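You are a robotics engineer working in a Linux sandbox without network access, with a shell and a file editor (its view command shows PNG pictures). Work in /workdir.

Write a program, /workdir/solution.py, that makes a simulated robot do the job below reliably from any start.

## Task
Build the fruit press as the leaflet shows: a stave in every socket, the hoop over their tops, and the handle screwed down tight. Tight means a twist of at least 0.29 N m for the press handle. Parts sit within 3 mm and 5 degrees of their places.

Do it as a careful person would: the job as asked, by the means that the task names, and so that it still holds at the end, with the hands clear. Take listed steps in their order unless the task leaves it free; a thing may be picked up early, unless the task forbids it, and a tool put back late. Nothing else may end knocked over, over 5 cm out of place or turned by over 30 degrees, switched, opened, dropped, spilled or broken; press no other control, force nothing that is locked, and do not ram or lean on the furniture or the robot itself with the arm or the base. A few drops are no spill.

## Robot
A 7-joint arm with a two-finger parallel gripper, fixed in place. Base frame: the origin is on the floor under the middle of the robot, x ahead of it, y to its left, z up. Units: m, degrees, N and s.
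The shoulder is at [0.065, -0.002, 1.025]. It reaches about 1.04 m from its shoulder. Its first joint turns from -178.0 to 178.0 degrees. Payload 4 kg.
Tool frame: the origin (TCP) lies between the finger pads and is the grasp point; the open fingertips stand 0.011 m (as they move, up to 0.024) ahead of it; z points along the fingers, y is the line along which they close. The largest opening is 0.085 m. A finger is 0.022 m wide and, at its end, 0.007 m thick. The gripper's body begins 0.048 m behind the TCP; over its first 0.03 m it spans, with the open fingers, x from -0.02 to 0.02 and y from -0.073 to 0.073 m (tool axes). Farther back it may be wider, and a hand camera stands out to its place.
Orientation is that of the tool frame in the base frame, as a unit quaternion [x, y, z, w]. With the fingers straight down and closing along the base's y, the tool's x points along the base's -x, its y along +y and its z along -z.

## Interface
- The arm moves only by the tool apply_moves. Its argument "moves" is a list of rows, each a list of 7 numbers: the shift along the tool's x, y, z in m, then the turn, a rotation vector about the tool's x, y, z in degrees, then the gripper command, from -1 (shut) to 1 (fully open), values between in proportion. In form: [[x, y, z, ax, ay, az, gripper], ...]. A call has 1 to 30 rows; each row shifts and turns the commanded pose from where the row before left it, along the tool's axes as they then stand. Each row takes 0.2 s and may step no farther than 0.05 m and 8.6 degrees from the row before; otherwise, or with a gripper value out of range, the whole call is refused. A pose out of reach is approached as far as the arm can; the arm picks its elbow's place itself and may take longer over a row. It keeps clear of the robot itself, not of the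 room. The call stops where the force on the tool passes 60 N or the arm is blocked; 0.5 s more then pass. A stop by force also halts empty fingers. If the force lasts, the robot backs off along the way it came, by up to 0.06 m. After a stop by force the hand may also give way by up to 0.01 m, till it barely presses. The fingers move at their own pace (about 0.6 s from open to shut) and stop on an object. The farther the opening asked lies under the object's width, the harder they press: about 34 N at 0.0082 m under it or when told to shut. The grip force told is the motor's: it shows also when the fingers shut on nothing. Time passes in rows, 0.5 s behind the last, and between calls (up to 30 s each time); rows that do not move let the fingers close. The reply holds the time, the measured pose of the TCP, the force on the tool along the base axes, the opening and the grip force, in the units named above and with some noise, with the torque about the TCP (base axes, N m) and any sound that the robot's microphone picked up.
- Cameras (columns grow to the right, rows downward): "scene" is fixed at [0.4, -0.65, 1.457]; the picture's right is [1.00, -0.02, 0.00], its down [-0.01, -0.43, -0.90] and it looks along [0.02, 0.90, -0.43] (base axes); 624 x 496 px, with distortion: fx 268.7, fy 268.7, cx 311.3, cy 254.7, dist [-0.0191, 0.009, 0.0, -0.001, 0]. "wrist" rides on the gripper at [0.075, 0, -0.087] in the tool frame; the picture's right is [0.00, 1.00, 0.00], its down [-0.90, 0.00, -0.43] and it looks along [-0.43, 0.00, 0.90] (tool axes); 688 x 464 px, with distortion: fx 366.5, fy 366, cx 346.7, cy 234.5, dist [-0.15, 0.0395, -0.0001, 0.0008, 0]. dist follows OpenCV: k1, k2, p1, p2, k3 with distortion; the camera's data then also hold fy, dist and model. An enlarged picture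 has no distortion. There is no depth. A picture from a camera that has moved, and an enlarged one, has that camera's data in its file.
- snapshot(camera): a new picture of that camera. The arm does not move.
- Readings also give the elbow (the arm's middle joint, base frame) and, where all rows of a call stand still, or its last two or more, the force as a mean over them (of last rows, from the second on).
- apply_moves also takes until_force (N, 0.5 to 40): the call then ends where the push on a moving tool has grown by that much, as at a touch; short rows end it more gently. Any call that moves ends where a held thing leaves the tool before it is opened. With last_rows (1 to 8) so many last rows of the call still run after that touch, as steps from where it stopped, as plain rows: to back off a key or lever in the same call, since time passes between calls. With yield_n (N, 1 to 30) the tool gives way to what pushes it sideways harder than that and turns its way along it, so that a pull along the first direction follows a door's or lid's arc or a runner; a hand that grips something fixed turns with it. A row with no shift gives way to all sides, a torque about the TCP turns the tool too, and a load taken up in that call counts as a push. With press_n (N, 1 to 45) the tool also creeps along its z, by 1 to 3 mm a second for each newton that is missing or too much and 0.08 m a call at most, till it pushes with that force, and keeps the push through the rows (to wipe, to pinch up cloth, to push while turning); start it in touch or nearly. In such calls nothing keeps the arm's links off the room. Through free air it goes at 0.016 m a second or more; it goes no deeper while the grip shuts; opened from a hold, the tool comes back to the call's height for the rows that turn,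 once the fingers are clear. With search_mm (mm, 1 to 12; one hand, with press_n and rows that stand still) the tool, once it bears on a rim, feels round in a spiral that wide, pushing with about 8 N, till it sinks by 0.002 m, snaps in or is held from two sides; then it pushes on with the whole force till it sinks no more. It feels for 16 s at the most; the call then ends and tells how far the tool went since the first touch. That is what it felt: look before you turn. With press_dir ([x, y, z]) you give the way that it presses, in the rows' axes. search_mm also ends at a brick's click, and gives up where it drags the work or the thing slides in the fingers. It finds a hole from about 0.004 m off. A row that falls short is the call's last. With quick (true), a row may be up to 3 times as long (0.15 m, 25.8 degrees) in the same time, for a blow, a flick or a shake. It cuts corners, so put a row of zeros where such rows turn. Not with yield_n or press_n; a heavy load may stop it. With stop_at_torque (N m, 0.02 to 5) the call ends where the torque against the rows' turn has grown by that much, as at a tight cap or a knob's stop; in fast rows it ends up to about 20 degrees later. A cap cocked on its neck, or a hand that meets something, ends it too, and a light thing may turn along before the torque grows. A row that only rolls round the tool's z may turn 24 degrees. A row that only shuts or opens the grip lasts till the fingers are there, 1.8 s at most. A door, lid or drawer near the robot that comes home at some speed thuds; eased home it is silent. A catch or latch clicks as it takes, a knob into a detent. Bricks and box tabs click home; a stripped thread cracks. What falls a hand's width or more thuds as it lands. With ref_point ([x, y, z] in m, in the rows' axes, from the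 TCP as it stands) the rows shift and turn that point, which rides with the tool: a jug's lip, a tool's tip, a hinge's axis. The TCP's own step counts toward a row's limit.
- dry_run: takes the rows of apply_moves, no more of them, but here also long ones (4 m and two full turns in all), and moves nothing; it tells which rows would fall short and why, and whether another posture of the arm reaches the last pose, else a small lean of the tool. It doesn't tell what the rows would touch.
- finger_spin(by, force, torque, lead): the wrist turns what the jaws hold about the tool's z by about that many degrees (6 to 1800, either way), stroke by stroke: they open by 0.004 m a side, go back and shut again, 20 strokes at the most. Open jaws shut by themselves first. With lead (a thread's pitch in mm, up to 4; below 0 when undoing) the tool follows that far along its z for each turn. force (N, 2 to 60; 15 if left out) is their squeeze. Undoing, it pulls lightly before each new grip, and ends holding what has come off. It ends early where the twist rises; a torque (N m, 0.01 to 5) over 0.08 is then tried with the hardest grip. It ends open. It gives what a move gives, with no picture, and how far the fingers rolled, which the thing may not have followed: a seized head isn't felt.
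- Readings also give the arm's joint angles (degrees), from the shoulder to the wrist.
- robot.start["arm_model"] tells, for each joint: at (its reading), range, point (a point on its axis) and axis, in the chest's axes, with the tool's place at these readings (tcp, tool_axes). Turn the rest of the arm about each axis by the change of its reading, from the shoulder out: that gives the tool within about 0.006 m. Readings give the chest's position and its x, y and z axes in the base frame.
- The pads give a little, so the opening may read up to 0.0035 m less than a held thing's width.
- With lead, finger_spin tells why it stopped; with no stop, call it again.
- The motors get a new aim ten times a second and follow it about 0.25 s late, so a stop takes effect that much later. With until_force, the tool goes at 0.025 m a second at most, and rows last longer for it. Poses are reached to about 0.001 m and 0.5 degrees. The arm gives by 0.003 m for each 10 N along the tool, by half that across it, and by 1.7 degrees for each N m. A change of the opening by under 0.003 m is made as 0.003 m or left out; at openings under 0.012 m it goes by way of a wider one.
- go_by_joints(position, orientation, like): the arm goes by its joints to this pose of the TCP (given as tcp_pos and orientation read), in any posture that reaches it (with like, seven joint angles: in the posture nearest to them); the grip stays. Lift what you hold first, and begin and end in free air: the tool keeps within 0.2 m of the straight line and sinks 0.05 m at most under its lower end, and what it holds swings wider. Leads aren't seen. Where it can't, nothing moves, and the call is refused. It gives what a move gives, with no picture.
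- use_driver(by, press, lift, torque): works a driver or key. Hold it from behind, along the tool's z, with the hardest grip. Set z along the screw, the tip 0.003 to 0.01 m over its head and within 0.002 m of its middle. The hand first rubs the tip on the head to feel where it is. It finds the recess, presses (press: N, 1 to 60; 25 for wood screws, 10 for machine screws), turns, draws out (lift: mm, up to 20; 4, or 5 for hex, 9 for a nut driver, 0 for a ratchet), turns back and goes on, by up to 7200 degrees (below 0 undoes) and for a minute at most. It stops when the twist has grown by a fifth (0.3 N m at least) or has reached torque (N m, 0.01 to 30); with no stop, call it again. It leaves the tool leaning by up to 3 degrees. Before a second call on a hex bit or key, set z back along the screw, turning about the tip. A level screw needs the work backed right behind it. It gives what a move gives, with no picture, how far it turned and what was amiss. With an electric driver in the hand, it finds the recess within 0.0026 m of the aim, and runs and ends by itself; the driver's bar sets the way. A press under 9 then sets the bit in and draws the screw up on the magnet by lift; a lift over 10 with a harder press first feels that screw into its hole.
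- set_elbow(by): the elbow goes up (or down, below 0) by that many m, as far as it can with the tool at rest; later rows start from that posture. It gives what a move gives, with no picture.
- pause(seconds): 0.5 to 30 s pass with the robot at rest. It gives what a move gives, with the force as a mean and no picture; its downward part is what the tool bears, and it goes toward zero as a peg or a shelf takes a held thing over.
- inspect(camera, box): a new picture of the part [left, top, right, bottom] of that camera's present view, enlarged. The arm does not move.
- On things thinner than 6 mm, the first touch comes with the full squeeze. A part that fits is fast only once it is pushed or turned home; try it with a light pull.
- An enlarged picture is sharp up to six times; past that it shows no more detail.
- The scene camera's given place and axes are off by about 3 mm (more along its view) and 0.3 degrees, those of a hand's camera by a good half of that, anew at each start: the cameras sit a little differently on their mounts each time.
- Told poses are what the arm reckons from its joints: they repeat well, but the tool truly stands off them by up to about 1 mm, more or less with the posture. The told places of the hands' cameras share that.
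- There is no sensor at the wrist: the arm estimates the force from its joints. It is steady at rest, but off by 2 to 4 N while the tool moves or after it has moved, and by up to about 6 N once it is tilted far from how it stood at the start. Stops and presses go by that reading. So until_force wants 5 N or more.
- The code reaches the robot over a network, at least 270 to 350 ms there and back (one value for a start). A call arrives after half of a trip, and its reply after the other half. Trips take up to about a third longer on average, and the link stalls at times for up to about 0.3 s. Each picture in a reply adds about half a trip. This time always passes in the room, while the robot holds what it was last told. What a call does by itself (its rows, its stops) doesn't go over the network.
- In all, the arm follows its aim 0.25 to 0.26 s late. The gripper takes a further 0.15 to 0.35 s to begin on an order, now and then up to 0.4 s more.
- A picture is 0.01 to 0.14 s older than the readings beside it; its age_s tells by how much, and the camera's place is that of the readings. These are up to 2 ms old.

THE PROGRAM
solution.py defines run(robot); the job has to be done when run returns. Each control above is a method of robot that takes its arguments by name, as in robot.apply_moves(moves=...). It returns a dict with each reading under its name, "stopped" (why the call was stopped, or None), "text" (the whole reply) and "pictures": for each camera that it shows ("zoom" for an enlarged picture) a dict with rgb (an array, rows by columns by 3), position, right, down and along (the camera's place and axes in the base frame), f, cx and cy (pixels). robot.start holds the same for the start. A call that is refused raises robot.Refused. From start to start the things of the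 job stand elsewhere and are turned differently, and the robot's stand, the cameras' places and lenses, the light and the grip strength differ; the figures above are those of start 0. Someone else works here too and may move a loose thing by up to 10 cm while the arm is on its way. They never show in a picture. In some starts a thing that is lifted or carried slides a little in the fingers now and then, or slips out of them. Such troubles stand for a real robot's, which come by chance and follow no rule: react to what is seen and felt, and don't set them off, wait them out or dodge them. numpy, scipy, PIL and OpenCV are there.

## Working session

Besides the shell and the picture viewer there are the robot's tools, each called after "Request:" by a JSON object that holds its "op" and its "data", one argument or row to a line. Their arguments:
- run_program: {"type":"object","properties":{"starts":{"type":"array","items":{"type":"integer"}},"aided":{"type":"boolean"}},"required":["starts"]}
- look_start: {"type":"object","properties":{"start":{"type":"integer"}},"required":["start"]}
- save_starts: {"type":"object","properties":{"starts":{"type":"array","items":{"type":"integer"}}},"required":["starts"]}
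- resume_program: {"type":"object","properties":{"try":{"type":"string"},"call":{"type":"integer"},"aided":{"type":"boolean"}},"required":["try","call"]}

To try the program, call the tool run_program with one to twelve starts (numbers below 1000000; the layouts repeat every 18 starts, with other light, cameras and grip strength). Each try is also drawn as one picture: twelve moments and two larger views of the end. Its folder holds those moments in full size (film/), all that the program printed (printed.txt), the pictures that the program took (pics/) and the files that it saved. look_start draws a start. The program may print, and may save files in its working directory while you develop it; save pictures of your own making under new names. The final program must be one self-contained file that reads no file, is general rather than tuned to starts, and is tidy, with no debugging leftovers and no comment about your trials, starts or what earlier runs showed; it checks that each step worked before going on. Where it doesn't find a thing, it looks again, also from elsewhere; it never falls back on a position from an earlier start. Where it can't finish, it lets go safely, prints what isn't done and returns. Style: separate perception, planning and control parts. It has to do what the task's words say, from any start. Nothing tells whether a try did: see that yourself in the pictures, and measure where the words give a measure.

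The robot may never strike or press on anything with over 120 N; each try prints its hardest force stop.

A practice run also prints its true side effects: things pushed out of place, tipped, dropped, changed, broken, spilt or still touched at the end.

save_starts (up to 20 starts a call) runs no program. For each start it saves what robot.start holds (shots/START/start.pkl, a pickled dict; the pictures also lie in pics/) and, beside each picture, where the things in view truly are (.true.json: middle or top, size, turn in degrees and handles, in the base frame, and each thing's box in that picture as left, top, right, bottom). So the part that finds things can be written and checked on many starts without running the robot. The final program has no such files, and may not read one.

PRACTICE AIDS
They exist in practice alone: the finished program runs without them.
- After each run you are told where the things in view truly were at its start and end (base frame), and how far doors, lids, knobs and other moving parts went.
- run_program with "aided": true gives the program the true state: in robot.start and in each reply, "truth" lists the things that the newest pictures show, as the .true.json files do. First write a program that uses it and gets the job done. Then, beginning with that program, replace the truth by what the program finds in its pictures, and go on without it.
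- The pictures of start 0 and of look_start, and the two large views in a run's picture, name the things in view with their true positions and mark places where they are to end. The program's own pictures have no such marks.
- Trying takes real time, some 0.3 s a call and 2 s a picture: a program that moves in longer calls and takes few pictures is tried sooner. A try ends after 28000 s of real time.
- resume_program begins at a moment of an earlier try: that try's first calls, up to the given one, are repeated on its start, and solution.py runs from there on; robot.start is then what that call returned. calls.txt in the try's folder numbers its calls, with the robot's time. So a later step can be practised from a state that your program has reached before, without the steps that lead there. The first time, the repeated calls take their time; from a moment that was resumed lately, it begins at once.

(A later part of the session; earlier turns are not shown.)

```bash
cd /workdir && cat src/5_job.py
```

```text
# =====================================================================================
# The job
# =====================================================================================

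TIGHT = 0.6


class Job:
    """Carries the steps out and checks each of them."""

    def __init__(self, robot):
        self.robot = robot
        self.arm = Arm(robot)
        self.eyes = Eyes(robot, self.arm)
        self.kin = Kinematics(robot.start)
        self.world = World()
        self.planner = Planner(self.kin, self.world)
        self.held = None

    # ---- getting about and looking

    def travel(self, goal):
        """Takes the hand through free air to an Approach's entry."""
        if goal is None:
            raise NoWay("no pose within reach is clear")
        for _ in range(4):
            solids = hand_solids(self.arm.gap) + (part_solids(self.held.kind, self.held.frame) if self.held else ())
            stops = self.planner.route(self.arm.q, goal, solids, self.held is not None)
            if stops is None or not self.planner.allowed(goal.q):
                break
            try:
                for tool, q in stops:
                    self.swing(tool, q)
                return
            except self.robot.Refused:
                log("refused", q)  #DEV
                self.planner.barred.append(q)
        raise NoWay("no clear way was found")

    def swing(self, tool, q, splits=3):
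        """One straight move of the joints; one that the robot refuses is made in halves."""
        try:
            if self.arm.by_joints(tool, q):
                raise Setback("the arm was stopped on its way")
        except self.robot.Refused:
            log("  split", self.arm.q, q)  #DEV
            if not splits:
                raise
            halfway = (self.arm.q + q) / 2
            self.swing(self.kin.chain(halfway)[0], halfway, splits - 1)
            self.swing(tool, q, splits - 1)

    def in_hand(self):
        return Thing(self.held.kind, self.arm.tool @ self.held.frame)

    def look(self):
        """Takes a wide picture and brings the list of loose parts up to date. Gives it and the parts in it."""
        view = self.eyes.wide()
        hidden = view.hidden(self.world.press_pieces() + (self.in_hand().pieces() if self.held else []))
        things = find_things(view, self.world.table, hidden)
        self.world.take_in(view, hidden, things)
        show("look", view, things, hidden)  #DEV
        return view, things

    def go_to_see(self, point, distance, sides=None, slant=0):
        """Aims the hand camera at a point; tells whether it got there.

        sides are the ways in which it may look, as angles from the line of reach, the wanted one first.
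        """
        headings = None if sides is None else bearing(point - self.kin.shoulder) + np.array(sides)
        for _ in range(2):
            try:
                self.travel(self.planner.viewpoint(point, distance, self.arm.q, self.arm.gap, self.held, headings, slant))
                return True
            except NoWay:
                pass
        return False

    def look_around(self, point):
        """Pictures of a place from above and from all sides within reach."""
        s = 1 if self.arm.q[6] > 0 else -1
        stations = ((None, 0), ((90 * s, 60 * s), 30), ((0, 25, -25), 35), ((-90 * s, -60 * s), 30), ((-150 * s,), 20))
        return [self.look()[0] for sides, slant in stations if self.go_to_see(point, 0.4, sides, slant)]

    def seek_pan(self):
        """The rough middle of the pan's rim, from the scene camera or else from a sweep of the hand camera."""
        middle = spot_pan(self.eyes.scene())
        for heading in (60, 30, 0, -30, -60):
            if middle is None:
                tool = pose(self.kin.shoulder + direction(heading) * 0.45 + Z * 0.14, attitude(heading, 40))
                self.swing(tool, self.kin.postures(tool)[0])
                middle = spot_pan(self.eyes.wide())
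        if middle is None:
            raise Setback("the pan was not found")
        return middle

    def study_pan(self):
        """Finds the pan, and measures it and the hand camera's mounting from several sides."""
        world = self.world
        world.pan = pose(self.seek_pan() - Z * (RIM_TOP - 0.03))
        s = 1 if self.arm.q[6] > 0 else -1
        wides, closes = [], []
        for sides, distance, slant in (((125, 105, 45), 0.42, 0), ((90, 70), 0.33, 35), ((0,), 0.38, 10),
                                       ((-90, -70), 0.33, 35), ((-90, -70, -45), 0.33, 0)):
            if not any(self.go_to_see(apply(world.pan, Z * RIM_TOP), distance, [s * side], slant) for side in sides):
                continue
            self.arm.hold_still(1)
            wide = self.eyes.wide()
            if not wides:
                around = np.vstack([circle(r, 0, 200) for r in np.arange(0.12, 0.3, 0.02)])
                around = apply(world.pan, around[around @ unit(world.pan[:3, 3] * [1, 1, 0]) < 0.05])
                self.eyes.white = white_balance(wide.picture, wide.project(around))
            pan = find_pan(wide, world.pan if wides else None)
            if pan is not None:
                world.pan = pan
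                wides.append(wide)
                closes.append(self.eyes.enlarged(wide, apply(pan, circle(PAN_RADIUS, RIM_TOP))))
        if len(closes) < 3:
            raise Setback("the pan was not recognised")
        self.eyes.mount, pan = calibrate(closes, world.pan)
        for view in wides + closes:
            view.remount(self.eyes.mount)
        world.pan = face_spout(wides, pan)
        world.leaflet = find_leaflet(wides, pan)
        log("mount", self.eyes.mount, "pan", P(self.world.pan), "leaflet", None if self.world.leaflet is None else P(self.world.leaflet), "white", self.eyes.white)  #DEV
        for view in closes:  #DEV
            log("  view", P(fit_pan(view, self.world.pan, spread=(5, 5, 5, 2))[0]))  #DEV

    def survey(self, stations):
        """Pictures of the table at places given as (to the left of, behind) the pan."""
        pan = self.world.pan[:3, 3]
        back = direction(bearing(pan)) if self.world.leaflet is None else self.world.leaflet[:3, 0]
        return [self.look()[0] for left, behind in stations
                if self.go_to_see(pan + np.cross(Z, back) * left + back * behind, 0.48)]

    def examine(self, place):
        point = np.r_[place[:2], self.world.table + 0.03]
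        log("examine", (point * 1000).round(), [k.name for k in self.world.missing()])  #DEV
        self.world.reconcile(self.look_around(point), point)
        log("  missing", [k.name for k in self.world.missing()])  #DEV

    def take_stock(self, place=None):
        """Looks for the parts not accounted for: round a place, over the table, at odd patches and in the pan."""
        world = self.world
        if place is not None:
            self.examine(place)
        for stations in (((0.38, 0.03), (0.38, -0.16), (0.0, -0.2), (-0.36, -0.16), (-0.36, 0.06)),
                         ((-0.56, 0.0), (-0.2, -0.3), (0.2, -0.3), (0.56, 0.0))):
            if world.missing():
                for odd in world.unexplained(self.survey(stations))[:3] + [world.pan[:3, 3]]:
                    if world.missing():
                        self.examine(odd)
        if world.area is None:
            world.note_area()
        log("loose", [(t.kind.name, t.middle[:2].round(3).tolist()) for t in self.world.loose])  #DEV

    def pan_in(self, view, guess, reach=0.003):
        """The pan's pose as a picture shows it near a guess, and the number of edges that bear it out."""
        in_front = self.world.press_pieces(guess)[1:] + (self.in_hand().pieces() if self.held else [])
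        pan, share, count = fit_pan(view, guess, reach, in_front, spread=(10, 10, 0.001, 3))
        log("  pan", (pan - guess)[:3, 3] * 1000, round(wrap(bearing(pan[:3, 0]) - bearing(guess[:3, 0])), 2), round(share, 2), count)  #DEV
        return pan, count if share > 0.6 and count > 25 else 0

    def locate_pan(self):
        """Looks at the pan from a little way off; if it has moved, measures it anew from two more sides."""
        world, found, views = self.world, [], []
        for sides in (None, (90, 60), (-90, -60)):
            rim = apply(world.pan, Z * RIM_TOP)
            if not self.go_to_see(rim, 0.38, sides, 25):
                continue
            view = self.eyes.wide()
            show("pan", view, (), None, world.pan)  #DEV
            pan, count = self.pan_in(view, world.pan)
            if count and not found and apart(pan, world.pan) < 0.0025:
                return
            middle = None if count else spot_pan(view)
            if middle is not None:
                middle = view.on_level(view.project(middle), rim[2]) - Z * RIM_TOP
                pan, count = max((self.pan_in(view, pose(middle, turn(Z * yaw) @ world.pan[:3, :3]), 0.012)
                                  for yaw in range(-15, 15, 5)), key=lambda fit: fit[1])
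            if count:
                world.pan = pan
                found.append(pan)
                views.append(view)
        if not found:
            raise Setback("the pan was not found again")
        world.pan = face_spout(views, rigid(np.mean(found[-2:], 0)), all_pieces(world.press_parts()))

    def check_hold(self, view, enough=0.92):
        """Measures how the held part sits in the fingers; tells whether the picture showed that."""
        frame, share = fit_hold(view, self.held, enough)
        pads, d = Z * (fingertip(self.arm.gap) - 0.01), frame @ inverse(self.held.frame)  #DEV
        log("  hold", (apply(d, pads) - pads) * 1000, turn_vector(d[:3, :3]), round(share, 2))  #DEV
        show("hold", view, [Thing(self.held.kind, view.tool @ frame)], None, self.world.pan)  #DEV
        if share > 0.55:
            self.held = Thing(self.held.kind, frame)
        return share > 0.55

    # ---- taking, bringing and letting go

    def take(self, kind, tilts):
        """Picks up a loose part of a kind with one of the tilts, moving it to a handier place first if need be."""
        for _ in range(5):
            if not self.world.of_kind(kind):
                self.take_stock()
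            how, plan, thing = self.planner.fetch(kind, tilts, self.arm.q)
            if how is None:
                break
            if how == "drag":
                self.drag(plan, thing)
                continue
            self.pick_up(plan, thing)
            if how == "use":
                return
            self.put_down(self.planner.handier_place(self.held, tilts, self.arm.q, self.arm.gap))
        raise Setback(f"no {kind.name} can be taken", next((t.middle for t in self.world.of_kind(kind)), None))

    def go_to_part(self, plan, thing):
        """Goes to a plan's entry and looks whether the part is still there. Gives the part and the way as seen."""
        world = self.world
        if abs(self.arm.opening - plan.opening) > 0.002:
            self.arm.open(plan.opening)
        self.travel(plan)
        view, things = self.look()
        hidden = world.explained(view, thing) | hidden_by_pan(view, world.pan, thing)
        seen, share = sighting(view, thing.kind, thing.frame, hidden, 0.006)
        log("  seen", (seen.middle - thing.middle) * 1000, turn_vector(seen.frame[:3, :3] @ thing.frame[:3, :3].T)[2].round(1), round(share, 2), presence(view, seen, hidden))  #DEV
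        show("seen", view, [seen], hidden)  #DEV
        world.forget(thing)
        rivals = [sighting(view, t.kind, t.frame, hidden, 0.002)[1] for t in things
                  if same_part(t, seen) and np.linalg.norm(t.middle - seen.middle) > 0.004]
        way = [seen.frame @ inverse(thing.frame) @ tool for tool in plan.way]
        if (share < max([0.55] + rivals) or shown_gone(view, seen, hidden)
                or Obstacles(world).room(way[-1], hand_solids(plan.opening)) < 0):
            log("  rivals", rivals, Obstacles(self.world).room(way[-1], hand_solids(plan.opening)))  #DEV
            raise Setback(f"the {thing.kind.name} does not lie as it did", thing.middle)
        return seen, way

    def pick_up(self, plan, thing):
        """Grips a part, lifts it clear and looks whether it sits in the fingers as it should."""
        arm, kind = self.arm, thing.kind
        log("take", kind.name, (thing.middle * 1000).round(), "tilt", round(180 - lean(plan.tool)), "q", plan.q.round(), "cost", round(plan.cost, 1))  #DEV
        seen, way = self.go_to_part(plan, thing)
        stopped = arm.line(way[1], way[-1], speed=0.025, until_force=10)
        width = STAVE_THICK if kind is STAVE and abs(way[-1][:3, 1] @ seen.frame[:3, 1]) > 0.7 else kind.grip_width
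        if not stopped and arm.grip(width):
            frame = inverse(arm.aim) @ seen.frame
            self.held = Thing(kind, frame if kind is HOOP else shifted(frame, -Y * apply(frame, kind.middle)[1]))
            care = {"until_force": 12, "speed": 0.025} if apart(pose(seen.middle), self.world.pan) < 0.13 else {}
            out = self.planner.way_out(self.held, arm.aim, arm.q)
            if not arm.line(*out, **care) and fit_hold(self.eyes.wide(), self.held, 0.6)[1] > 0.5:
                return
            arm.line(*out[-2::-1], way[-1], speed=0.025, until_force=8)
        self.release(plan.opening)
        arm.line(way[0])
        raise Setback(f"the fingers did not get a good hold of the {kind.name}", thing.middle)

    def drag(self, plan, thing):
        """Drags a part over the table under the fingertips, and looks where it has got to."""
        log("drag", thing.kind.name, (thing.middle * 1000).round(), ((plan.tool - plan.entry)[:3, 3] * 1000).round(), "tilt", round(180 - lean(plan.tool)))  #DEV
        _, way = self.go_to_part(plan, thing)
        stroke = (way[-1] - way[0])[:3, 3] * [1, 1, 0]
        if not self.arm.line(way[1], shifted(way[-1], Z * 0.002 - stroke), speed=0.025, until_force=8):
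            self.arm.wipe(stroke, 7)
        self.arm.rise(0.06, speed=0.06)
        self.examine(thing.middle + stroke)

    def put_down(self, plan):
        """Sets the held part on the table as planned, and draws the hand back."""
        self.travel(plan)
        thing = Thing(self.held.kind, plan.tool @ self.held.frame)
        log("put", P(thing.frame), "q", plan.q.round(), "cost", round(plan.cost, 1))  #DEV
        DROP(self, "put")  #DEV
        self.check_hold(self.look()[0])
        if self.lower(thing.frame, [(0.006, 0.025), (-0.001, 0.008)], 6) > 0.005:
            self.arm.rise(0.03)
            raise Setback(f"the {thing.kind.name} met something before the table")
        self.release(plan.opening)
        self.world.add(thing)
        self.arm.line(shifted(self.arm.aim @ pose(-Z * 0.04), Z * 0.04))

    def lay_aside(self):
        """Lowers the held part, however it sits in the fingers, onto a bare place and lets go. Gives the place."""
        plan = self.planner.any_place(self.held, self.arm.q, self.arm.gap)
        self.travel(plan)
        self.arm.line(plan.tool, speed=0.02, until_force=6)
        place = self.in_hand().middle
        log("aside", P(self.in_hand().frame))  #DEV
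        self.release(plan.opening)
        self.arm.line(shifted(self.arm.aim @ pose(-Z * 0.04), Z * 0.04))
        return place

    def bring(self, seat, offset, yaws, opening=None):
        """Carries the held part to an offset from a seat in the pan's frame, and checks pan and hold there.

        Gives the seat in the base frame, turned by the chosen one of the yaws, and the opening to let go with.
        """
        world = self.world
        for located in (False, True):
            plan = self.planner.placement(self.held, world.pan @ seat, offset, yaws, self.arm.q, opening)
            self.travel(plan)
            log("bring", self.held.kind.name, "q", plan.q.round(), "cost", round(plan.cost, 1))  #DEV
            chosen = plan.tool @ self.held.frame
            DROP(self, "bring")  #DEV
            view = self.eyes.wide()
            self.check_hold(view)
            pan, count = self.pan_in(view, world.pan)
            if count > 70 and apart(pan, world.pan) < 0.0025:
                return pan @ inverse(world.pan) @ chosen, plan.opening
            in_front = self.in_hand().pieces() + [apply(world.pan, PAN_PIECES[1])]
            if located or (count <= 70 and wood_in_place(view, world.press_parts(), in_front)):
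                return chosen, plan.opening
            self.locate_pan()

    def release(self, opening):
        self.arm.open(opening)
        self.held = None

    def over(self, seat, height):
        """The tool pose that holds the part at a height over a seat."""
        return shifted(seat, Z * height) @ inverse(self.held.frame)

    def height_over(self, seat):
        return (self.in_hand().frame - seat)[2, 3]

    def lower(self, seat, legs, force):
        """Lowers the held part toward a seat by (height, speed) legs, until it bears. Gives the height left."""
        heights, speeds = zip(*legs)
        self.arm.line(*[self.over(seat, height) for height in heights], speed=speeds, until_force=force)
        log("  down", P(inverse(seat) @ self.in_hand().frame), self.arm.force)  #DEV
        return self.height_over(seat)

    def fit_in(self, seat, legs, force, home):
        """Lowers the held part to less than home over its seat, feeling for the way wherever it bears before that.

        Gives the height left. Where it finds no way, it lifts the part off again.
        """
        hover = self.arm.aim[2, 3]
        seat = shifted(seat, SPOIL())  #DEV
        height = self.lower(seat, legs, force)
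        for _ in range(4):
            if not home < height < legs[0][0]:
                break
            self.arm.feel_in(9)
            log("  felt", P(inverse(seat) @ self.in_hand().frame), (self.in_hand().frame - seat)[:3, 3] * 1000, self.arm.force)  #DEV
            if self.height_over(seat) > height - 0.0015:
                break
            seat = shifted(seat, (self.in_hand().frame - seat)[:3, 3] * [1, 1, 0])
            self.arm.rise(0.003, speed=0.02)
            log("  eased", (self.arm.aim - self.arm.tool)[:3, 3] * 1000, self.arm.force)  #DEV
            height = self.lower(seat, legs[-1:], force)
        if height > home:
            self.arm.rise(hover - self.arm.aim[2, 3], speed=0.05)
            raise Setback(f"the {self.held.kind.name} did not go home")
        return height

    def peck_in(self, seat, mouth):
        """Lowers the held stave into a socket of that depth; where it bears on the mouth, tries again beside it."""
        arm = self.arm
        seat = shifted(seat, SPOIL())  #DEV
        above = shifted(arm.aim, (seat - self.in_hand().frame)[:3, 3] * [1, 1, 0]
                        + Z * max(mouth + 0.006 - self.height_over(seat), 0))
        if not arm.line(above, speed=0.025, until_force=10):
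            for aside in [0 * X, *(direction(angle) * 0.0018 for angle in (90, 270, 0, 180))]:
                height = self.lower(seat @ pose(aside), [(mouth + 0.004, 0.02), (-0.004, 0.01)], 10)
                if height < 0.008:
                    return
                if not mouth - 0.005 < height < mouth + 0.003:
                    break
                arm.rise(0.006, speed=0.03)
        arm.rise(above[2, 3] + 0.005 - arm.aim[2, 3], speed=0.05)
        raise Setback("the stave did not go into its socket")

    def confirm(self):
        """Looks whether the part that was just let go sits in its place, and counts it as built in."""
        world = self.world
        seat, view = world.placed(world.due), self.eyes.wide()
        share = world.due_share([view])
        log("  confirm", round(share, 2))  #DEV
        show("after", view, [seat])  #DEV
        if share < 0.3:
            raise Setback(f"the {seat.kind.name} is not seen in its place", seat.middle)
        world.build_in()

    # ---- the steps

    def thread_on(self, part):
        """Lowers a plate, block or collar down the spindle onto what is there."""
        top = SPINDLE_TOP - part.frame[2, 3]
        if self.held is None:
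            tilts = (0, 15, 30, 36, 42, 50, 56, 62)
            self.take(part.kind, self.planner.usable_tilts(self.world.placed(part), top + 0.02, tilts, self.arm.q))
        seat, opening = self.bring(part.frame, Z * (top + 0.02), Planner.HEADINGS)
        self.fit_in(seat, [(top + 0.005, 0.025), (-0.003, 0.01)], 7, 0.004)
        self.release(opening)
        self.arm.line(self.arm.aim @ pose(-Z * 0.07))
        self.confirm()

    def set_stave(self, part):
        """Stands a stave on its end, takes it again by its top and puts it into a socket."""
        for _ in range(3):
            if self.held is None:
                self.take(STAVE, {35: 0.0, 30: 0.1, 40: 0.1, 25: 0.4, 45: 0.3, 52: 0.8})
            if self.held.frame[2, 2] > 0:
                self.held = self.held.flipped()
            if self.held.frame[2, 2] < -0.96 and self.arm.held_width == STAVE_THICK:
                break
            self.put_down(self.planner.standing_place(self.held, self.arm.q))
        else:
            raise Setback("no stave could be taken by its top")
        depth = RING_TOP - PAN_FLOOR
        seat, opening = self.bring(part.frame, Z * (depth + 0.014) - Y * 0.022, (0, 180), STAVE_THICK + 0.008)
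        self.peck_in(seat, depth)
        self.release(opening)
        self.arm.rise(0.04)
        self.confirm()

    def lay_hoop(self, part):
        """Lays the hoop over the staves' tops."""
        rise = SPINDLE_TOP + 0.018 - HOOP_SEAT
        if self.held is None:
            self.take(HOOP, self.planner.usable_tilts(self.world.placed(part), rise, (20, 30, 40, 50, 58), self.arm.q))
        seat, opening = self.bring(part.frame, Z * rise, Planner.HEADINGS, HOOP.grip_width + 0.008)
        self.fit_in(seat, [(0.022, 0.025), (-0.003, 0.006)], 8, 0.003)
        self.release(opening)
        self.arm.line(self.arm.aim @ pose(-Z * 0.07), speed=0.06)
        self.confirm()

    def start_handle(self, part):
        """Sets the handle on the spindle's thread and gives it its first half turn."""
        world = self.world
        top = SPINDLE_TOP - HANDLE_SEAT
        if self.held is None:
            self.take(HANDLE, {0: 0.0})
        heading = bearing(world.pan[:3, 3] - self.kin.shoulder) + 90
        yaw = heading - bearing(attitude(0) @ self.held.frame[:3, 0]) - bearing(world.pan[:3, 0])
        seat, _ = self.bring(pose(Z * HANDLE_SEAT), Z * (top + 0.02), [yaw])
        self.fit_in(seat, [(top + 0.004, 0.025), (0.004, 0.005)], 5, THREAD_LENGTH + 0.004)
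        self.arm.roll(180, 6, THREAD_PITCH, self.held.frame @ pose(rotation=turn(X * 180)), stop_at_torque=0.4)
        log("  started", P(inverse(seat) @ self.in_hand().frame), self.arm.force)  #DEV
        part.frame[:3, :3] = turn(Z * bearing((inverse(world.pan) @ self.in_hand().frame)[:3, 0]))
        self.release(HANDLE.grip_width + 0.012)
        self.arm.rise(0.03)
        self.confirm()

    def sight_handle(self):
        """Goes above the handle on the spindle and measures how it is turned. Gives the correction, or None."""
        world, arm = self.world, self.arm
        handle = world.press_parts()[-1]
        if apart(arm.aim, handle.frame) > 0.015 or lean(arm.aim) < 170:
            away = bearing(world.pan[:3, 3] - self.kin.shoulder)
            above = pinch(handle.middle, away, 0, HANDLE.grip_width, handle.frame[2, 3] + 0.04)
            arm.open(HANDLE.grip_width + 0.012)
            self.travel(self.planner.choose([Approach([above], arm.opening, 0.0)], arm.q, Obstacles(world)))
        view = self.eyes.wide()
        angle = handle_turn(view, handle)
        world.built[-1].frame[:3, :3] = turn(Z * (angle or 0)) @ world.built[-1].frame[:3, :3]
        show("handle", view, world.press_parts()[-1:])  #DEV
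        return angle

    def grip_handle(self):
        """Winds the wrist back above the handle, and takes it by its hub. Gives the stroke that is then free."""
        world, arm = self.world, self.arm
        handle = world.press_parts()[-1]
        away = bearing(world.pan[:3, 3] - self.kin.shoulder)
        heading = away + 90 + wrap(bearing(handle.frame[:3, 0]) - away - 90 + 40, 180) - 40
        tool = pinch(handle.middle, heading, 0, HANDLE.grip_width, handle.frame[2, 3] + 0.005)
        back = wrap(heading - away) - wrap(bearing(arm.aim[:3, 0]) - away + 30) + 30
        if abs(back) > 1:
            arm.roll(-back, 23)
        if arm.line(shifted(tool, Z * 0.024), tool, speed=0.025, until_force=8) or not arm.grip(HANDLE.grip_width):
            arm.open(HANDLE.grip_width + 0.012)
            arm.line(shifted(tool, Z * 0.03))
            raise Setback("the fingers missed the handle's hub")
        return heading - away + 90

    def screw_handle(self):
        """Turns the handle down, stroke by stroke, until it twice withstands the tightening torque."""
        world, arm = self.world, self.arm
        for _ in range(16):
            self.sight_handle()
            stroke = max(self.grip_handle(), 60)
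            before = arm.aim
            tight = (arm.roll(stroke, 12, THREAD_PITCH * stroke / 360, stop_at_torque=0.25)
                     and arm.roll(50, 2, stop_at_torque=TIGHT) and arm.roll(44, 2, stop_at_torque=TIGHT))
            turned = (bearing(before[:3, 0]) - bearing(arm.aim[:3, 0]) + 10) % 360 - 10
            frame = turned_about(np.zeros(3), -Z * turned) @ world.built[-1].frame
            frame[2, 3] = max(frame[2, 3] - THREAD_PITCH * turned / 360, HANDLE_SEAT)
            world.built[-1].frame = frame
            log("  stroke", round(turned), tight, P(frame), arm.force, (arm.aim - arm.tool)[:3, 3] * 1000, arm.q)  #DEV
            arm.open(HANDLE.grip_width + 0.012)
            arm.rise(0.028)
            if tight:
                self.sight_handle()
                return
        raise Setback("the handle did not get tight")

    # ---- the whole

    def install(self, part):
        if part not in self.world.built:
            self.world.due = part
            {STAVE: self.set_stave, HOOP: self.lay_hoop, HANDLE: self.start_handle}.get(part.kind, self.thread_on)(part)

    def recover(self, trouble, again):
        """Finds out how things stand after a setback; a part that is still held the second time is laid aside."""
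        place = getattr(trouble, "place", None)
        if self.held is not None and self.arm.held_width is None:
            place = self.in_hand().middle
            self.release(self.arm.gap + 0.01)
            self.arm.rise(0.04, speed=0.025, until_force=10)
        elif self.held is not None and again:
            place = self.lay_aside()
        if place is not None:
            self.take_stock(place)

    def attempt(self, step, *args):
        """Carries a step out, trying it again after a setback."""
        troubles = []
        while len(troubles) < 8:
            try:
                if troubles:
                    self.recover(troubles[-1], len(troubles) % 2 == 0)
                step(*args)
                mark(self, f"{len(self.world.built):02d}")  #DEV
                return
            except (Setback, self.robot.Refused) as trouble:
                troubles.append(trouble)
                log("SETBACK", trouble)  #DEV
                mark(self, f"setback{_S['n']}")  #DEV
        raise troubles[-1]

    def build(self):
        self.attempt(self.study_pan)
        self.attempt(self.take_stock)
        for part in self.planner.order_of_work():
            if len(self.world.built) >= LIMIT: return  #DEV
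            self.attempt(self.install, part)
        self.attempt(self.screw_handle)
        self.arm.rise(0.08)
```

```bash
cd /workdir && sed -n 1,430p src/2_perception.py
```

```text
# =====================================================================================
# Perception
# =====================================================================================

def told_camera(picture):
    return rigid(pose(picture["position"], np.stack([picture["right"], picture["down"], picture["along"]], 1)))


class View:
    """A picture with its camera. mount corrects the camera's told place (mm) and axes (degrees)."""
    COLOURS = ("wood", "red", "light")

    def __init__(self, picture, white=np.ones(3), mount=np.zeros(6), tool=None, gap=None):
        self.picture, self.white, self.tool, self.gap = picture, white, tool, gap
        self.size = picture["rgb"].shape[:2]
        self.focal = np.array([picture["f"], picture.get("fy") or picture["f"]])
        self.centre = np.array([picture["cx"], picture["cy"]])
        dist = picture.get("dist")
        self.dist = np.zeros(5) if dist is None else np.asarray(dist, float)
        self._channels, self._slopes = {}, None
        self.remount(mount)

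    def remount(self, mount):
        camera = told_camera(self.picture) @ pose(mount[:3] * MM, turn(mount[3:]))
        self.place, self.axes = camera[:3, 3], camera[:3, :3]

    def _ideal(self, points):
        local = (np.asarray(points) - self.place) @ self.axes
        return local[..., :2] / np.maximum(local[..., 2:], 0.004)

    def _to_pixels(self, xy):
        k1, k2, p1, p2, k3 = self.dist
        x, y = xy[..., 0], xy[..., 1]
        r2 = np.minimum(x * x + y * y, 2.5)
        gain = 1 + r2 * (k1 + r2 * (k2 + r2 * k3))
        return np.stack([x * gain + 2 * p1 * x * y + p2 * (r2 + 2 * x * x),
                         y * gain + 2 * p2 * x * y + p1 * (r2 + 2 * y * y)], -1) * self.focal + self.centre

    def project(self, points):
        return self._to_pixels(self._ideal(points))

    def on_level(self, pixels, height):
        """Where the rays through pixels meet the level plane at height."""
        pixels = np.asarray(pixels, float)
        xy = (pixels - self.centre) / self.focal
        for _ in range(12):
            xy = xy + (pixels - self._to_pixels(xy)) / self.focal
        rays = np.concatenate([xy, np.ones_like(xy[..., :1])], -1) @ self.axes.T
        return self.place + rays * (height - self.place[2]) / np.minimum(rays[..., 2:], -0.02)

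    def scale(self, point):
        """Pixels per m at a point."""
        return self.focal[0] / max((point - self.place) @ self.axes[:, 2], 0.02)

    def sample(self, image, pixels, outside=0.0):
        return map_coordinates(image, [pixels[..., 1], pixels[..., 0]], output=np.float32, order=1, cval=outside)

    def channel(self, name):
        """An image that is high on things of the named colour."""
        if not self._channels:
            rgb = cv2.GaussianBlur(self.picture["rgb"].astype(np.float32), (0, 0), 0.7)
            r, g, b = np.moveaxis(rgb / self.white.astype(np.float32), -1, 0)
            light = np.log((r + g + b) / 3 + 8)
            self._channels = {"wood": (np.minimum(g, r) - b) / (g + b + 24), "red": (r - g) / (r + g + 16),
                              "light": light * 0.3, "dark": np.log(np.maximum(r, g) + 8) * -0.3,
                              "paint": r / 400}
        return self._channels[name]

    def contrast(self, pixels, normals):
        """How sharply the picture changes along the normals, per pixel."""
        if self._slopes is None:
            self._slopes = [np.gradient(cv2.GaussianBlur(self.channel(name), (0, 0), 1.0)) for name in self.COLOURS]
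        return np.linalg.norm([self.sample(across, pixels) * normals[..., 0] + self.sample(down, pixels) * normals[..., 1]
                               for down, across in self._slopes], axis=0)

    def colour_mask(self, colour):
        wood, red = self.channel("wood"), self.channel("red")
        if colour == "wood":
            return (wood > 0.11) & (red > 0.03) & (red < wood + 0.13)
        return (red > 0.17) & (red > wood + 0.13)

    def hull(self, vertices):
        """Indices of the vertices on a convex piece's outline, in order."""
        return cv2.convexHull(self._ideal(vertices).astype(np.float32), returnPoints=False)[:, 0]

    def cover(self, pieces, grow=0):
        """The pixels that convex pieces cover."""
        mask = np.zeros(self.size, np.uint8)
        steps = np.linspace(0, 1, 6, endpoint=False)[None, :, None]
        for piece in pieces:
            if ((piece - self.place) @ self.axes[:, 2]).max() > 0.02:
                xy = self._ideal(piece)[self.hull(piece)]
                xy = (xy[:, None] + steps * (np.roll(xy, -1, 0) - xy)[:, None]).reshape(-1, 2)
                cv2.fillPoly(mask, [np.round(self._to_pixels(xy) * 4).astype(np.int32)], 1, shift=2)
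        return cv2.dilate(mask, np.ones((2 * grow + 1,) * 2, np.uint8)) if grow else mask

    def hidden(self, pieces=()):
        """The pixels taken by the hand and by the given pieces."""
        hand = [] if self.tool is None else [apply(self.tool, piece) for piece in hand_in_sight(self.gap)]
        return self.cover(hand + list(pieces), grow=2)

    def box_around(self, points, border=8):
        pixels = self.project(points)
        low = np.clip(pixels.min(0) - border, 0, np.array(self.size[::-1]) - 40)
        high = np.clip(pixels.max(0) + border, low + 40, self.size[::-1])
        return [int(v) for v in (*low, *high)]


def white_balance(picture, pixels=None):
    """The colour cast, from the picture's nearly grey pixels (or from those among the given ones)."""
    rgb = cv2.blur(picture["rgb"].astype(np.float32), (5, 5))
    if pixels is not None:
        pixels = pixels[((pixels >= 0) & (pixels < rgb.shape[1::-1])).all(1)].astype(int)
        rgb = rgb[pixels[:, 1], pixels[:, 0]]
    rgb = rgb.reshape(-1, 3)
    grey = rgb[(rgb.min(1) > np.maximum(50, 0.72 * rgb.max(1))) & (rgb.max(1) < 245)]
    return np.median(grey / grey.mean(1, keepdims=True), 0) if len(grey) > 50 else np.ones(3)


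@dataclass
class Edges:
    """Model points, and the pixels and normals of the picture's edges that they were matched with."""
    points: np.ndarray
    pixels: np.ndarray
    normals: np.ndarray
    sought: int

    def misfit(self, view, frame):
        return ((view.project(apply(frame, self.points)) - self.pixels) * self.normals).sum(1)


def find_edges(view, channel, frame, points, normals, reach, hidden):
    """Looks along each image normal, up to reach pixels either way, for where the channel falls.

    With no channel, any change of colour or brightness counts.
    """
    pixels = view.project(apply(frame, points))
    steps = np.arange(-np.ceil(reach) - 2, np.ceil(reach) + 2.1, 0.5)
    lines = pixels[:, None] + steps[None, :, None] * normals[:, None]
    along = normals[:, None, ::-1] * [1, -1]
    values = [sum(view.sample(view.channel(name), lines + s * along) for s in (-1.5, 0, 1.5)) / 3
              for name in ([channel] if channel else View.COLOURS)]
    slopes = gaussian_filter1d(values, 2.0, order=1, axis=2)
    blind = gaussian_filter1d(view.sample(hidden, lines, outside=1.0), 1.5, axis=1) > 0.05
    fall = np.where(blind, 0, -slopes[0] if channel else np.linalg.norm(slopes, axis=0))
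    peaks = (fall[:, 1:-1] >= fall[:, :-2]) & (fall[:, 1:-1] > fall[:, 2:]) & ~blind[:, :-2] & ~blind[:, 2:]
    merit = np.where(peaks, fall[:, 1:-1], 0) / (1 + (steps[1:-1] / (reach + 2)) ** 2)
    rows, best = np.arange(len(points)), merit.argmax(1) + 1
    a, b, c = fall[rows, best - 1], fall[rows, best], fall[rows, best + 1]
    offset = steps[best] + 0.25 * np.clip((a - c) / np.minimum(a - 2 * b + c, -1e-9), -1, 1)
    in_sight = ~blind[:, len(steps) // 2]
    good = in_sight & (merit.max(1) > 0.004)
    return Edges(points[good], (pixels + offset[:, None] * normals)[good], normals[good], int(in_sight.sum()))


def level_normals(view, frame, points, outward):
    """Image normals of level edges whose low side lies toward outward (in the model's frame)."""
    pixels = view.project(apply(frame, points))
    along = view.project(apply(frame, points + np.cross(outward, Z) * 1e-4)) - pixels
    normals = unit(along[:, ::-1] * [1, -1])
    side = ((view.project(apply(frame, points + outward * 1e-4)) - pixels) * normals).sum(1)
    return normals * np.where(side < 0, -1, 1)[:, None]


def outline(view, kind, frame):
    """Model points on a part's outline as the camera sees it, with outward image normals."""
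    points, normals = [], []
    placed = [apply(frame, piece) for piece in kind.pieces]
    for i, piece in enumerate(kind.pieces):
        order = view.hull(placed[i])
        order = np.append(order, order[0])
        run = np.append(0, np.cumsum(np.linalg.norm(np.diff(view.project(placed[i][order]), axis=0), axis=1) + 1e-9))
        count = int(np.clip(run[-1] / 3, 24, 240))
        at = (np.arange(count) + 0.5) / count * run[-1]
        k = np.searchsorted(run, at) - 1
        edge = piece[order[k + 1]] - piece[order[k]]
        found = piece[order[k]] + edge * ((at - run[k]) / (run[k + 1] - run[k]))[:, None]
        pixels = view.project(apply(frame, found))
        along = view.project(apply(frame, found + unit(edge) * 1e-4)) - pixels
        keep = np.ones(count, bool)
        if len(placed) > 1:
            keep = view.sample(view.cover(placed[:i] + placed[i + 1:], grow=1), pixels) < 0.5
        points.append(found[keep])
        normals.append(unit(along[:, ::-1] * [1, -1])[keep])
    if kind is HOOP:
        inward = -circle(1.0, 0.0, 120)
        wall_seen = ((apply(inverse(frame), view.place) + inward * kind.bore) * inward).sum(1) > 0
        points.append(-inward * kind.bore + np.outer(np.where(wall_seen, HOOP_LIP, kind.height), Z))
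        normals.append(level_normals(view, frame, points[-1], inward))
    return np.vstack(points), np.vstack(normals)


def solve(misfit, x, spread, tolerance):
    """Robust least squares from x; spread is how far each unknown is expected to be from zero."""
    prior = 1 / np.asarray(spread, float) ** 2
    for _ in range(2):
        errors = misfit(x)
        slopes = np.stack([(misfit(x + e * 0.01) - errors) / 0.01 for e in np.eye(len(x))], 1)
        step = np.zeros(len(x))
        for widen in (4, 2, 1, 1, 1):
            weight = 1 / (1 + ((errors + slopes @ step) / (tolerance * widen)) ** 2) ** 2 / 4
            normal = slopes.T @ (slopes * weight[:, None]) + np.diag(prior)
            step = -np.linalg.solve(normal, slopes.T @ (weight * errors) + prior * x)
        x = x + step
    return x


def narrowing(first, last=2.5):
    """Search widths in pixels, halving from first to last."""
    return np.geomspace(max(first, last), last, 2 + int(np.log2(max(first / last, 1))))


def fit_outline(sights, kind, pose_of, spread, reach):
    """Fits the unknowns of a part's pose to its outline in (view, hidden pixels) pairs.

    Gives the pose, and for each view how many points of the outline match and how many were sought.
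    A last unknown takes up the pixel or so by which blur swells a bright part. A dark part runs into its shadow.
    """
    x = np.zeros(len(spread) + 1)
    scale = np.median([view.scale(apply(pose_of(x), kind.middle)) for view, _ in sights])

    def misfits(v):
        return [edges.misfit(view, pose_of(v)) + v[-1] for edges, (view, _) in zip(matches, sights)]

    for pixels in narrowing(reach * scale):
        frame = pose_of(x)
        matches = [find_edges(view, kind.colour, frame, *outline(view, kind, frame), pixels, hidden)
                   for view, hidden in sights]
        if sum(len(edges.points) for edges in matches) < 10:
            break
        x = solve(lambda v: np.concatenate(misfits(v)), x, (*spread, 0.3), pixels / 2)
    x[-1] = np.clip(x[-1], -1.2, 1.2)
    tolerance = max(1.2, 0.0006 * scale) * (2.5 if kind.colour == "dark" else 1)
    close = [np.sum(abs(errors) < tolerance) for errors in misfits(x)]
    return pose_of(x), np.array(close), np.array([edges.sought for edges in matches])


def slid(frame, middle):
    """Poses got by sliding (mm) and turning (degrees) a thing on its level support."""
    return lambda x: shifted(turned_about(middle, Z * x[2]) @ frame, np.array([x[0], x[1], 0]) * MM)


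def tumbled(frame, pivot):
    """Poses got by shifting (mm) and turning (degrees) a thing in any way."""
    return lambda x: shifted(turned_about(pivot, x[3:6]) @ frame, x[:3] * MM)


def blobs(mask, least):
    """Each connected patch of a mask as its filled picture and its border pixels."""
    mask = cv2.morphologyEx(mask.astype(np.uint8), cv2.MORPH_OPEN, np.ones((3, 3), np.uint8))
    for border in cv2.findContours(mask, cv2.RETR_EXTERNAL, cv2.CHAIN_APPROX_NONE)[0]:
        if cv2.contourArea(border) >= least:
            yield cv2.drawContours(np.zeros_like(mask), [border], -1, 1, -1), border[:, 0]


def footprint(view, border, height):
    """Middle, length, width and bearing of the rectangle round a patch, taken to lie at height."""
    (x, y), (a, b), angle = cv2.minAreaRect((view.on_level(border, height)[:, :2] / MM).astype(np.float32))
    return np.array([x * MM, y * MM, height]), max(a, b) * MM, min(a, b) * MM, angle + (90 if b > a else 0)


# ------------------------------------------------------------------ the pan and the leaflet

@lru_cache(maxsize=None)
def pan_edges():
    """Points on the sharp edges of sockets, ring and rim, each with the way to its darker side."""
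    points, outward = [], []
    for index in range(SOCKETS):
        frame = shifted(socket_pose(index), Z * (RING_TOP - PAN_FLOOR))
        for s in (-1, 1):
            for u in (-0.35, -0.12, 0.12, 0.35):
                points.append(apply(frame, [u * SOCKET_WIDTH, s * SOCKET_THICK / 2, 0]))
                outward.append(-s * frame[:3, 1])
            for u in (-0.25, 0.0, 0.25):
                points.append(apply(frame, [s * SOCKET_WIDTH / 2, u * SOCKET_THICK, 0]))
                outward.append(-s * frame[:3, 0])
    rays = circle(1.0, 0.0, 90)
    return (np.vstack([points, circle(RING_RADIUS, RING_TOP, 90), circle(RIM_INNER, RIM_TOP, 90)]),
            np.vstack([outward, rays, -rays]))


def spot_pan(view):
    """The rough middle of the pan's rim, from the largest round red patch and its apparent size."""
    best = None
    red = cv2.morphologyEx(view.colour_mask("red").astype(np.uint8), cv2.MORPH_CLOSE, np.ones((3, 3), np.uint8))
    for patch, border in blobs(red, 300):
        rays = unit(view.on_level(border, view.place[2] - 1.0) - view.place)
        sight = unit(rays.mean(0))
        across = rays @ unit(np.cross(sight, Z + X * 1e-6))
        middle = view.place + sight * 2 * PAN_RADIUS / np.ptp(across)
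        _, length, width, _ = footprint(view, border, middle[2])
        if width > 0.15 and length < 0.32 and np.hypot(*middle[:2]) < 1.1 and 0.5 < middle[2] < 1.0:
            if best is None or patch.sum() > best[0]:
                best = patch.sum(), middle
    return None if best is None else best[1]


def match_pan(view, frame, reach, hidden):
    points, outward = pan_edges()
    return find_edges(view, "paint", frame, points, level_normals(view, frame, points, outward), reach, hidden)


def moved_pan(frame, x):
    return pose(frame[:3, 3] + x[:3] * MM, turn(Z * x[3]) @ frame[:3, :3])


def fit_pan(view, frame, reach=0.003, in_front=(), spread=(5, 5, 0.3, 2)):
    """Refines the pan's pose in one picture. Gives it, the share of edges that match and their number."""
    x = np.zeros(4)
    hidden = view.hidden(in_front)
    for pixels in narrowing(reach * view.scale(frame[:3, 3])):
        edges = match_pan(view, moved_pan(frame, x), pixels, hidden)
        if len(edges.points) < 20:
            return frame, 0.0, 0
        x = solve(lambda v: edges.misfit(view, moved_pan(frame, v)), x, spread, pixels / 2)
    close = int((abs(edges.misfit(view, moved_pan(frame, x))) < 1.3).sum())
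    return moved_pan(frame, x), close / edges.sought, close


def wood_in_place(view, parts, in_front):
    """Whether a picture shows wood where the wooden ones of the parts should be."""
    drawn = view.cover(all_pieces(t for t in parts if t.kind.colour == "wood"))
    hidden = view.hidden(in_front + all_pieces(t for t in parts if t.kind.colour != "wood"))
    seen = (cv2.erode(drawn, np.ones((3, 3), np.uint8)) > 0) & (hidden == 0)
    log("  wood", seen.sum(), seen.sum() and view.colour_mask("wood")[seen].mean().round(2))  #DEV
    return seen.sum() > 1500 and view.colour_mask("wood")[seen].mean() > 0.8


def find_pan(view, known=None):
    """The pan's pose, but for whole socket steps of turn, from a close picture; or None."""
    if known is not None:
        frame, share, _ = fit_pan(view, known, 0.008, spread=(10, 10, 10, 5))
        if share > 0.7:
            return frame
    middle = spot_pan(view)
    if middle is None:
        return None
    fits = [fit_pan(view, pose(middle - Z * depth, turn(Z * yaw)), 0.008, spread=(30, 30, 30, 10))
            for yaw in np.arange(0, 360 / SOCKETS, 5) for depth in (RIM_TOP, PAN_FLOOR)]
    frame, share, _ = max(fits, key=lambda fit: fit[2])
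    return frame if share > 0.7 else None


def calibrate(views, frame):
    """The hand camera's mounting error and the pan's pose, from pictures taken from several sides."""
    x = np.zeros(10 + 6 * len(views))
    spread = np.r_[10, 10, 10, 5, [1.5] * 3, [0.15] * 3, ([0.15] * 3 + [0.04] * 3) * len(views)] * 1.5

    def misfit(v, matches):
        errors = []
        for view, edges, wobble in zip(views, matches, v[10:].reshape(-1, 6)):
            view.remount(v[4:10] + wobble)
            errors.append(edges.misfit(view, moved_pan(frame, v)))
        return np.concatenate(errors)

    own = [fit_pan(view, frame, 0.006, spread=(10, 10, 10, 5))[0] for view in views]
    matches = [match_pan(view, seen, 3, view.hidden()) for view, seen in zip(views, own)]
    for tolerance in (20, 5, 1.2):
        x = solve(lambda v: misfit(v, matches), x, spread, tolerance)
    return x[4:10], moved_pan(frame, x)


def face_spout(views, frame, in_front=()):
    """Turns the pan's pose by whole socket steps so that its x points away from the steel spout."""
    angles = np.arange(SOCKETS) * 360 / SOCKETS
    scores = []
    for view in views:
        hidden, row = view.hidden([*(apply(frame, piece) for piece in PAN_PIECES), *in_front]), []
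        for angle in angles:
            local = [[[-r, s, 0.036] for r in np.linspace(0.103, 0.116, 8)]
                     for s in (-0.011, -0.003, -0.0015, 0.0, 0.0015, 0.003, 0.011)]
            pixels = view.project(apply(frame @ pose(rotation=turn(Z * angle)), local))
            seen = (view.sample(hidden, pixels, outside=1.0) < 0.5).all(0)
            grey = np.maximum(view.sample(view.channel("wood"), pixels), view.sample(view.channel("red"), pixels)) < 0.1
            light = view.sample(view.channel("light"), pixels)
            gleam = (light[1:-1].max(0) - light[[0, -1]].max(0)) * grey[3]
            row.append(gleam[seen].sum())
        scores.append(row)
    return frame @ pose(rotation=turn(Z * angles[np.sum(scores, 0).argmax()]))


def find_leaflet(views, pan):
    """The pose of the leaflet's foot, a long pale edge behind the pan; its x points to the back."""
    away = bearing(pan[:3, 3])
    angles, depths = away + np.arange(-56, 57, 2.0), np.arange(0.09, 0.32, 0.005)
    sides = np.arange(-0.42, 0.421, 0.01)
    ahead, left = direction(angles)[:, None, None], direction(angles + 90)[:, None, None]
    points = pan[:3, 3] + ahead * depths[:, None, None] + left * sides[:, None]
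    total, count = np.zeros(points.shape[:3]), np.zeros(points.shape[:3])
    for view in views:
        hidden = view.hidden([apply(pan, piece) for piece in PAN_PIECES]) | view.colour_mask("wood")
        near, far = view.project(points - ahead * 0.007), view.project(points + ahead * 0.007)
        seen = view.sample(hidden, near, 1.0) + view.sample(hidden, far, 1.0) < 0.1
        rise = view.sample(view.channel("light"), far) - view.sample(view.channel("light"), near)
        total += seen * (np.clip(rise, 0, 0.08) - 0.03)
        count += seen
    span = int(LEAFLET_WIDTH / 0.01)
    running = np.cumsum(total / np.maximum(count, 1), axis=2)
    score = (running[..., span:] - running[..., :-span]) / span
    a, d, s = np.unravel_index(score.argmax(), score.shape)
    return pose(points[a, d, s + span // 2], turn(Z * angles[a])) if score.max() > 0.012 else None


# ------------------------------------------------------------------ loose parts

def guesses(view, colour, border, table):
    """The parts and poses that could account for a patch, judged by its size; the likelier ones first."""
    def lying(kind, height, rotation):
        middle, _, _, angle = footprint(view, border, table + height / 2)
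        return kind, resting(kind, turn(Z * angle) @ rotation, middle, table)

    _, length, width, _ = footprint(view, border, table + 0.012)
    upright, on_side = np.eye(3), turn(Y * 90)
    if colour == "red" and 0.085 < length < 0.14 and 0.022 < width < 0.06:
        yield lying(HANDLE, 0.034, upright)
    if colour != "wood":
        return
    if 0.09 < length < 0.15 and 0.009 < width < 0.042:
        yield lying(STAVE, STAVE_THICK, on_side @ turn(Z * 90))
        yield lying(STAVE, STAVE_WIDTH, on_side)
    if 0.092 < length < 0.135 and 0.07 < width:
        yield lying(PLATE, 0.014, upright)
    if 0.045 < length < 0.105 and 0.036 < width < 0.068:
        yield lying(BLOCK, BLOCK_HEIGHT, upright)
    if 0.027 < length < 0.052 and 0.025 < width < 0.04:
        yield lying(COLLAR, COLLAR_HEIGHT, upright)


def sighting(view, kind, frame, hidden, reach):
    """Fits a guessed part to the picture; gives it as a Thing, and the share of its outline that matches."""
```

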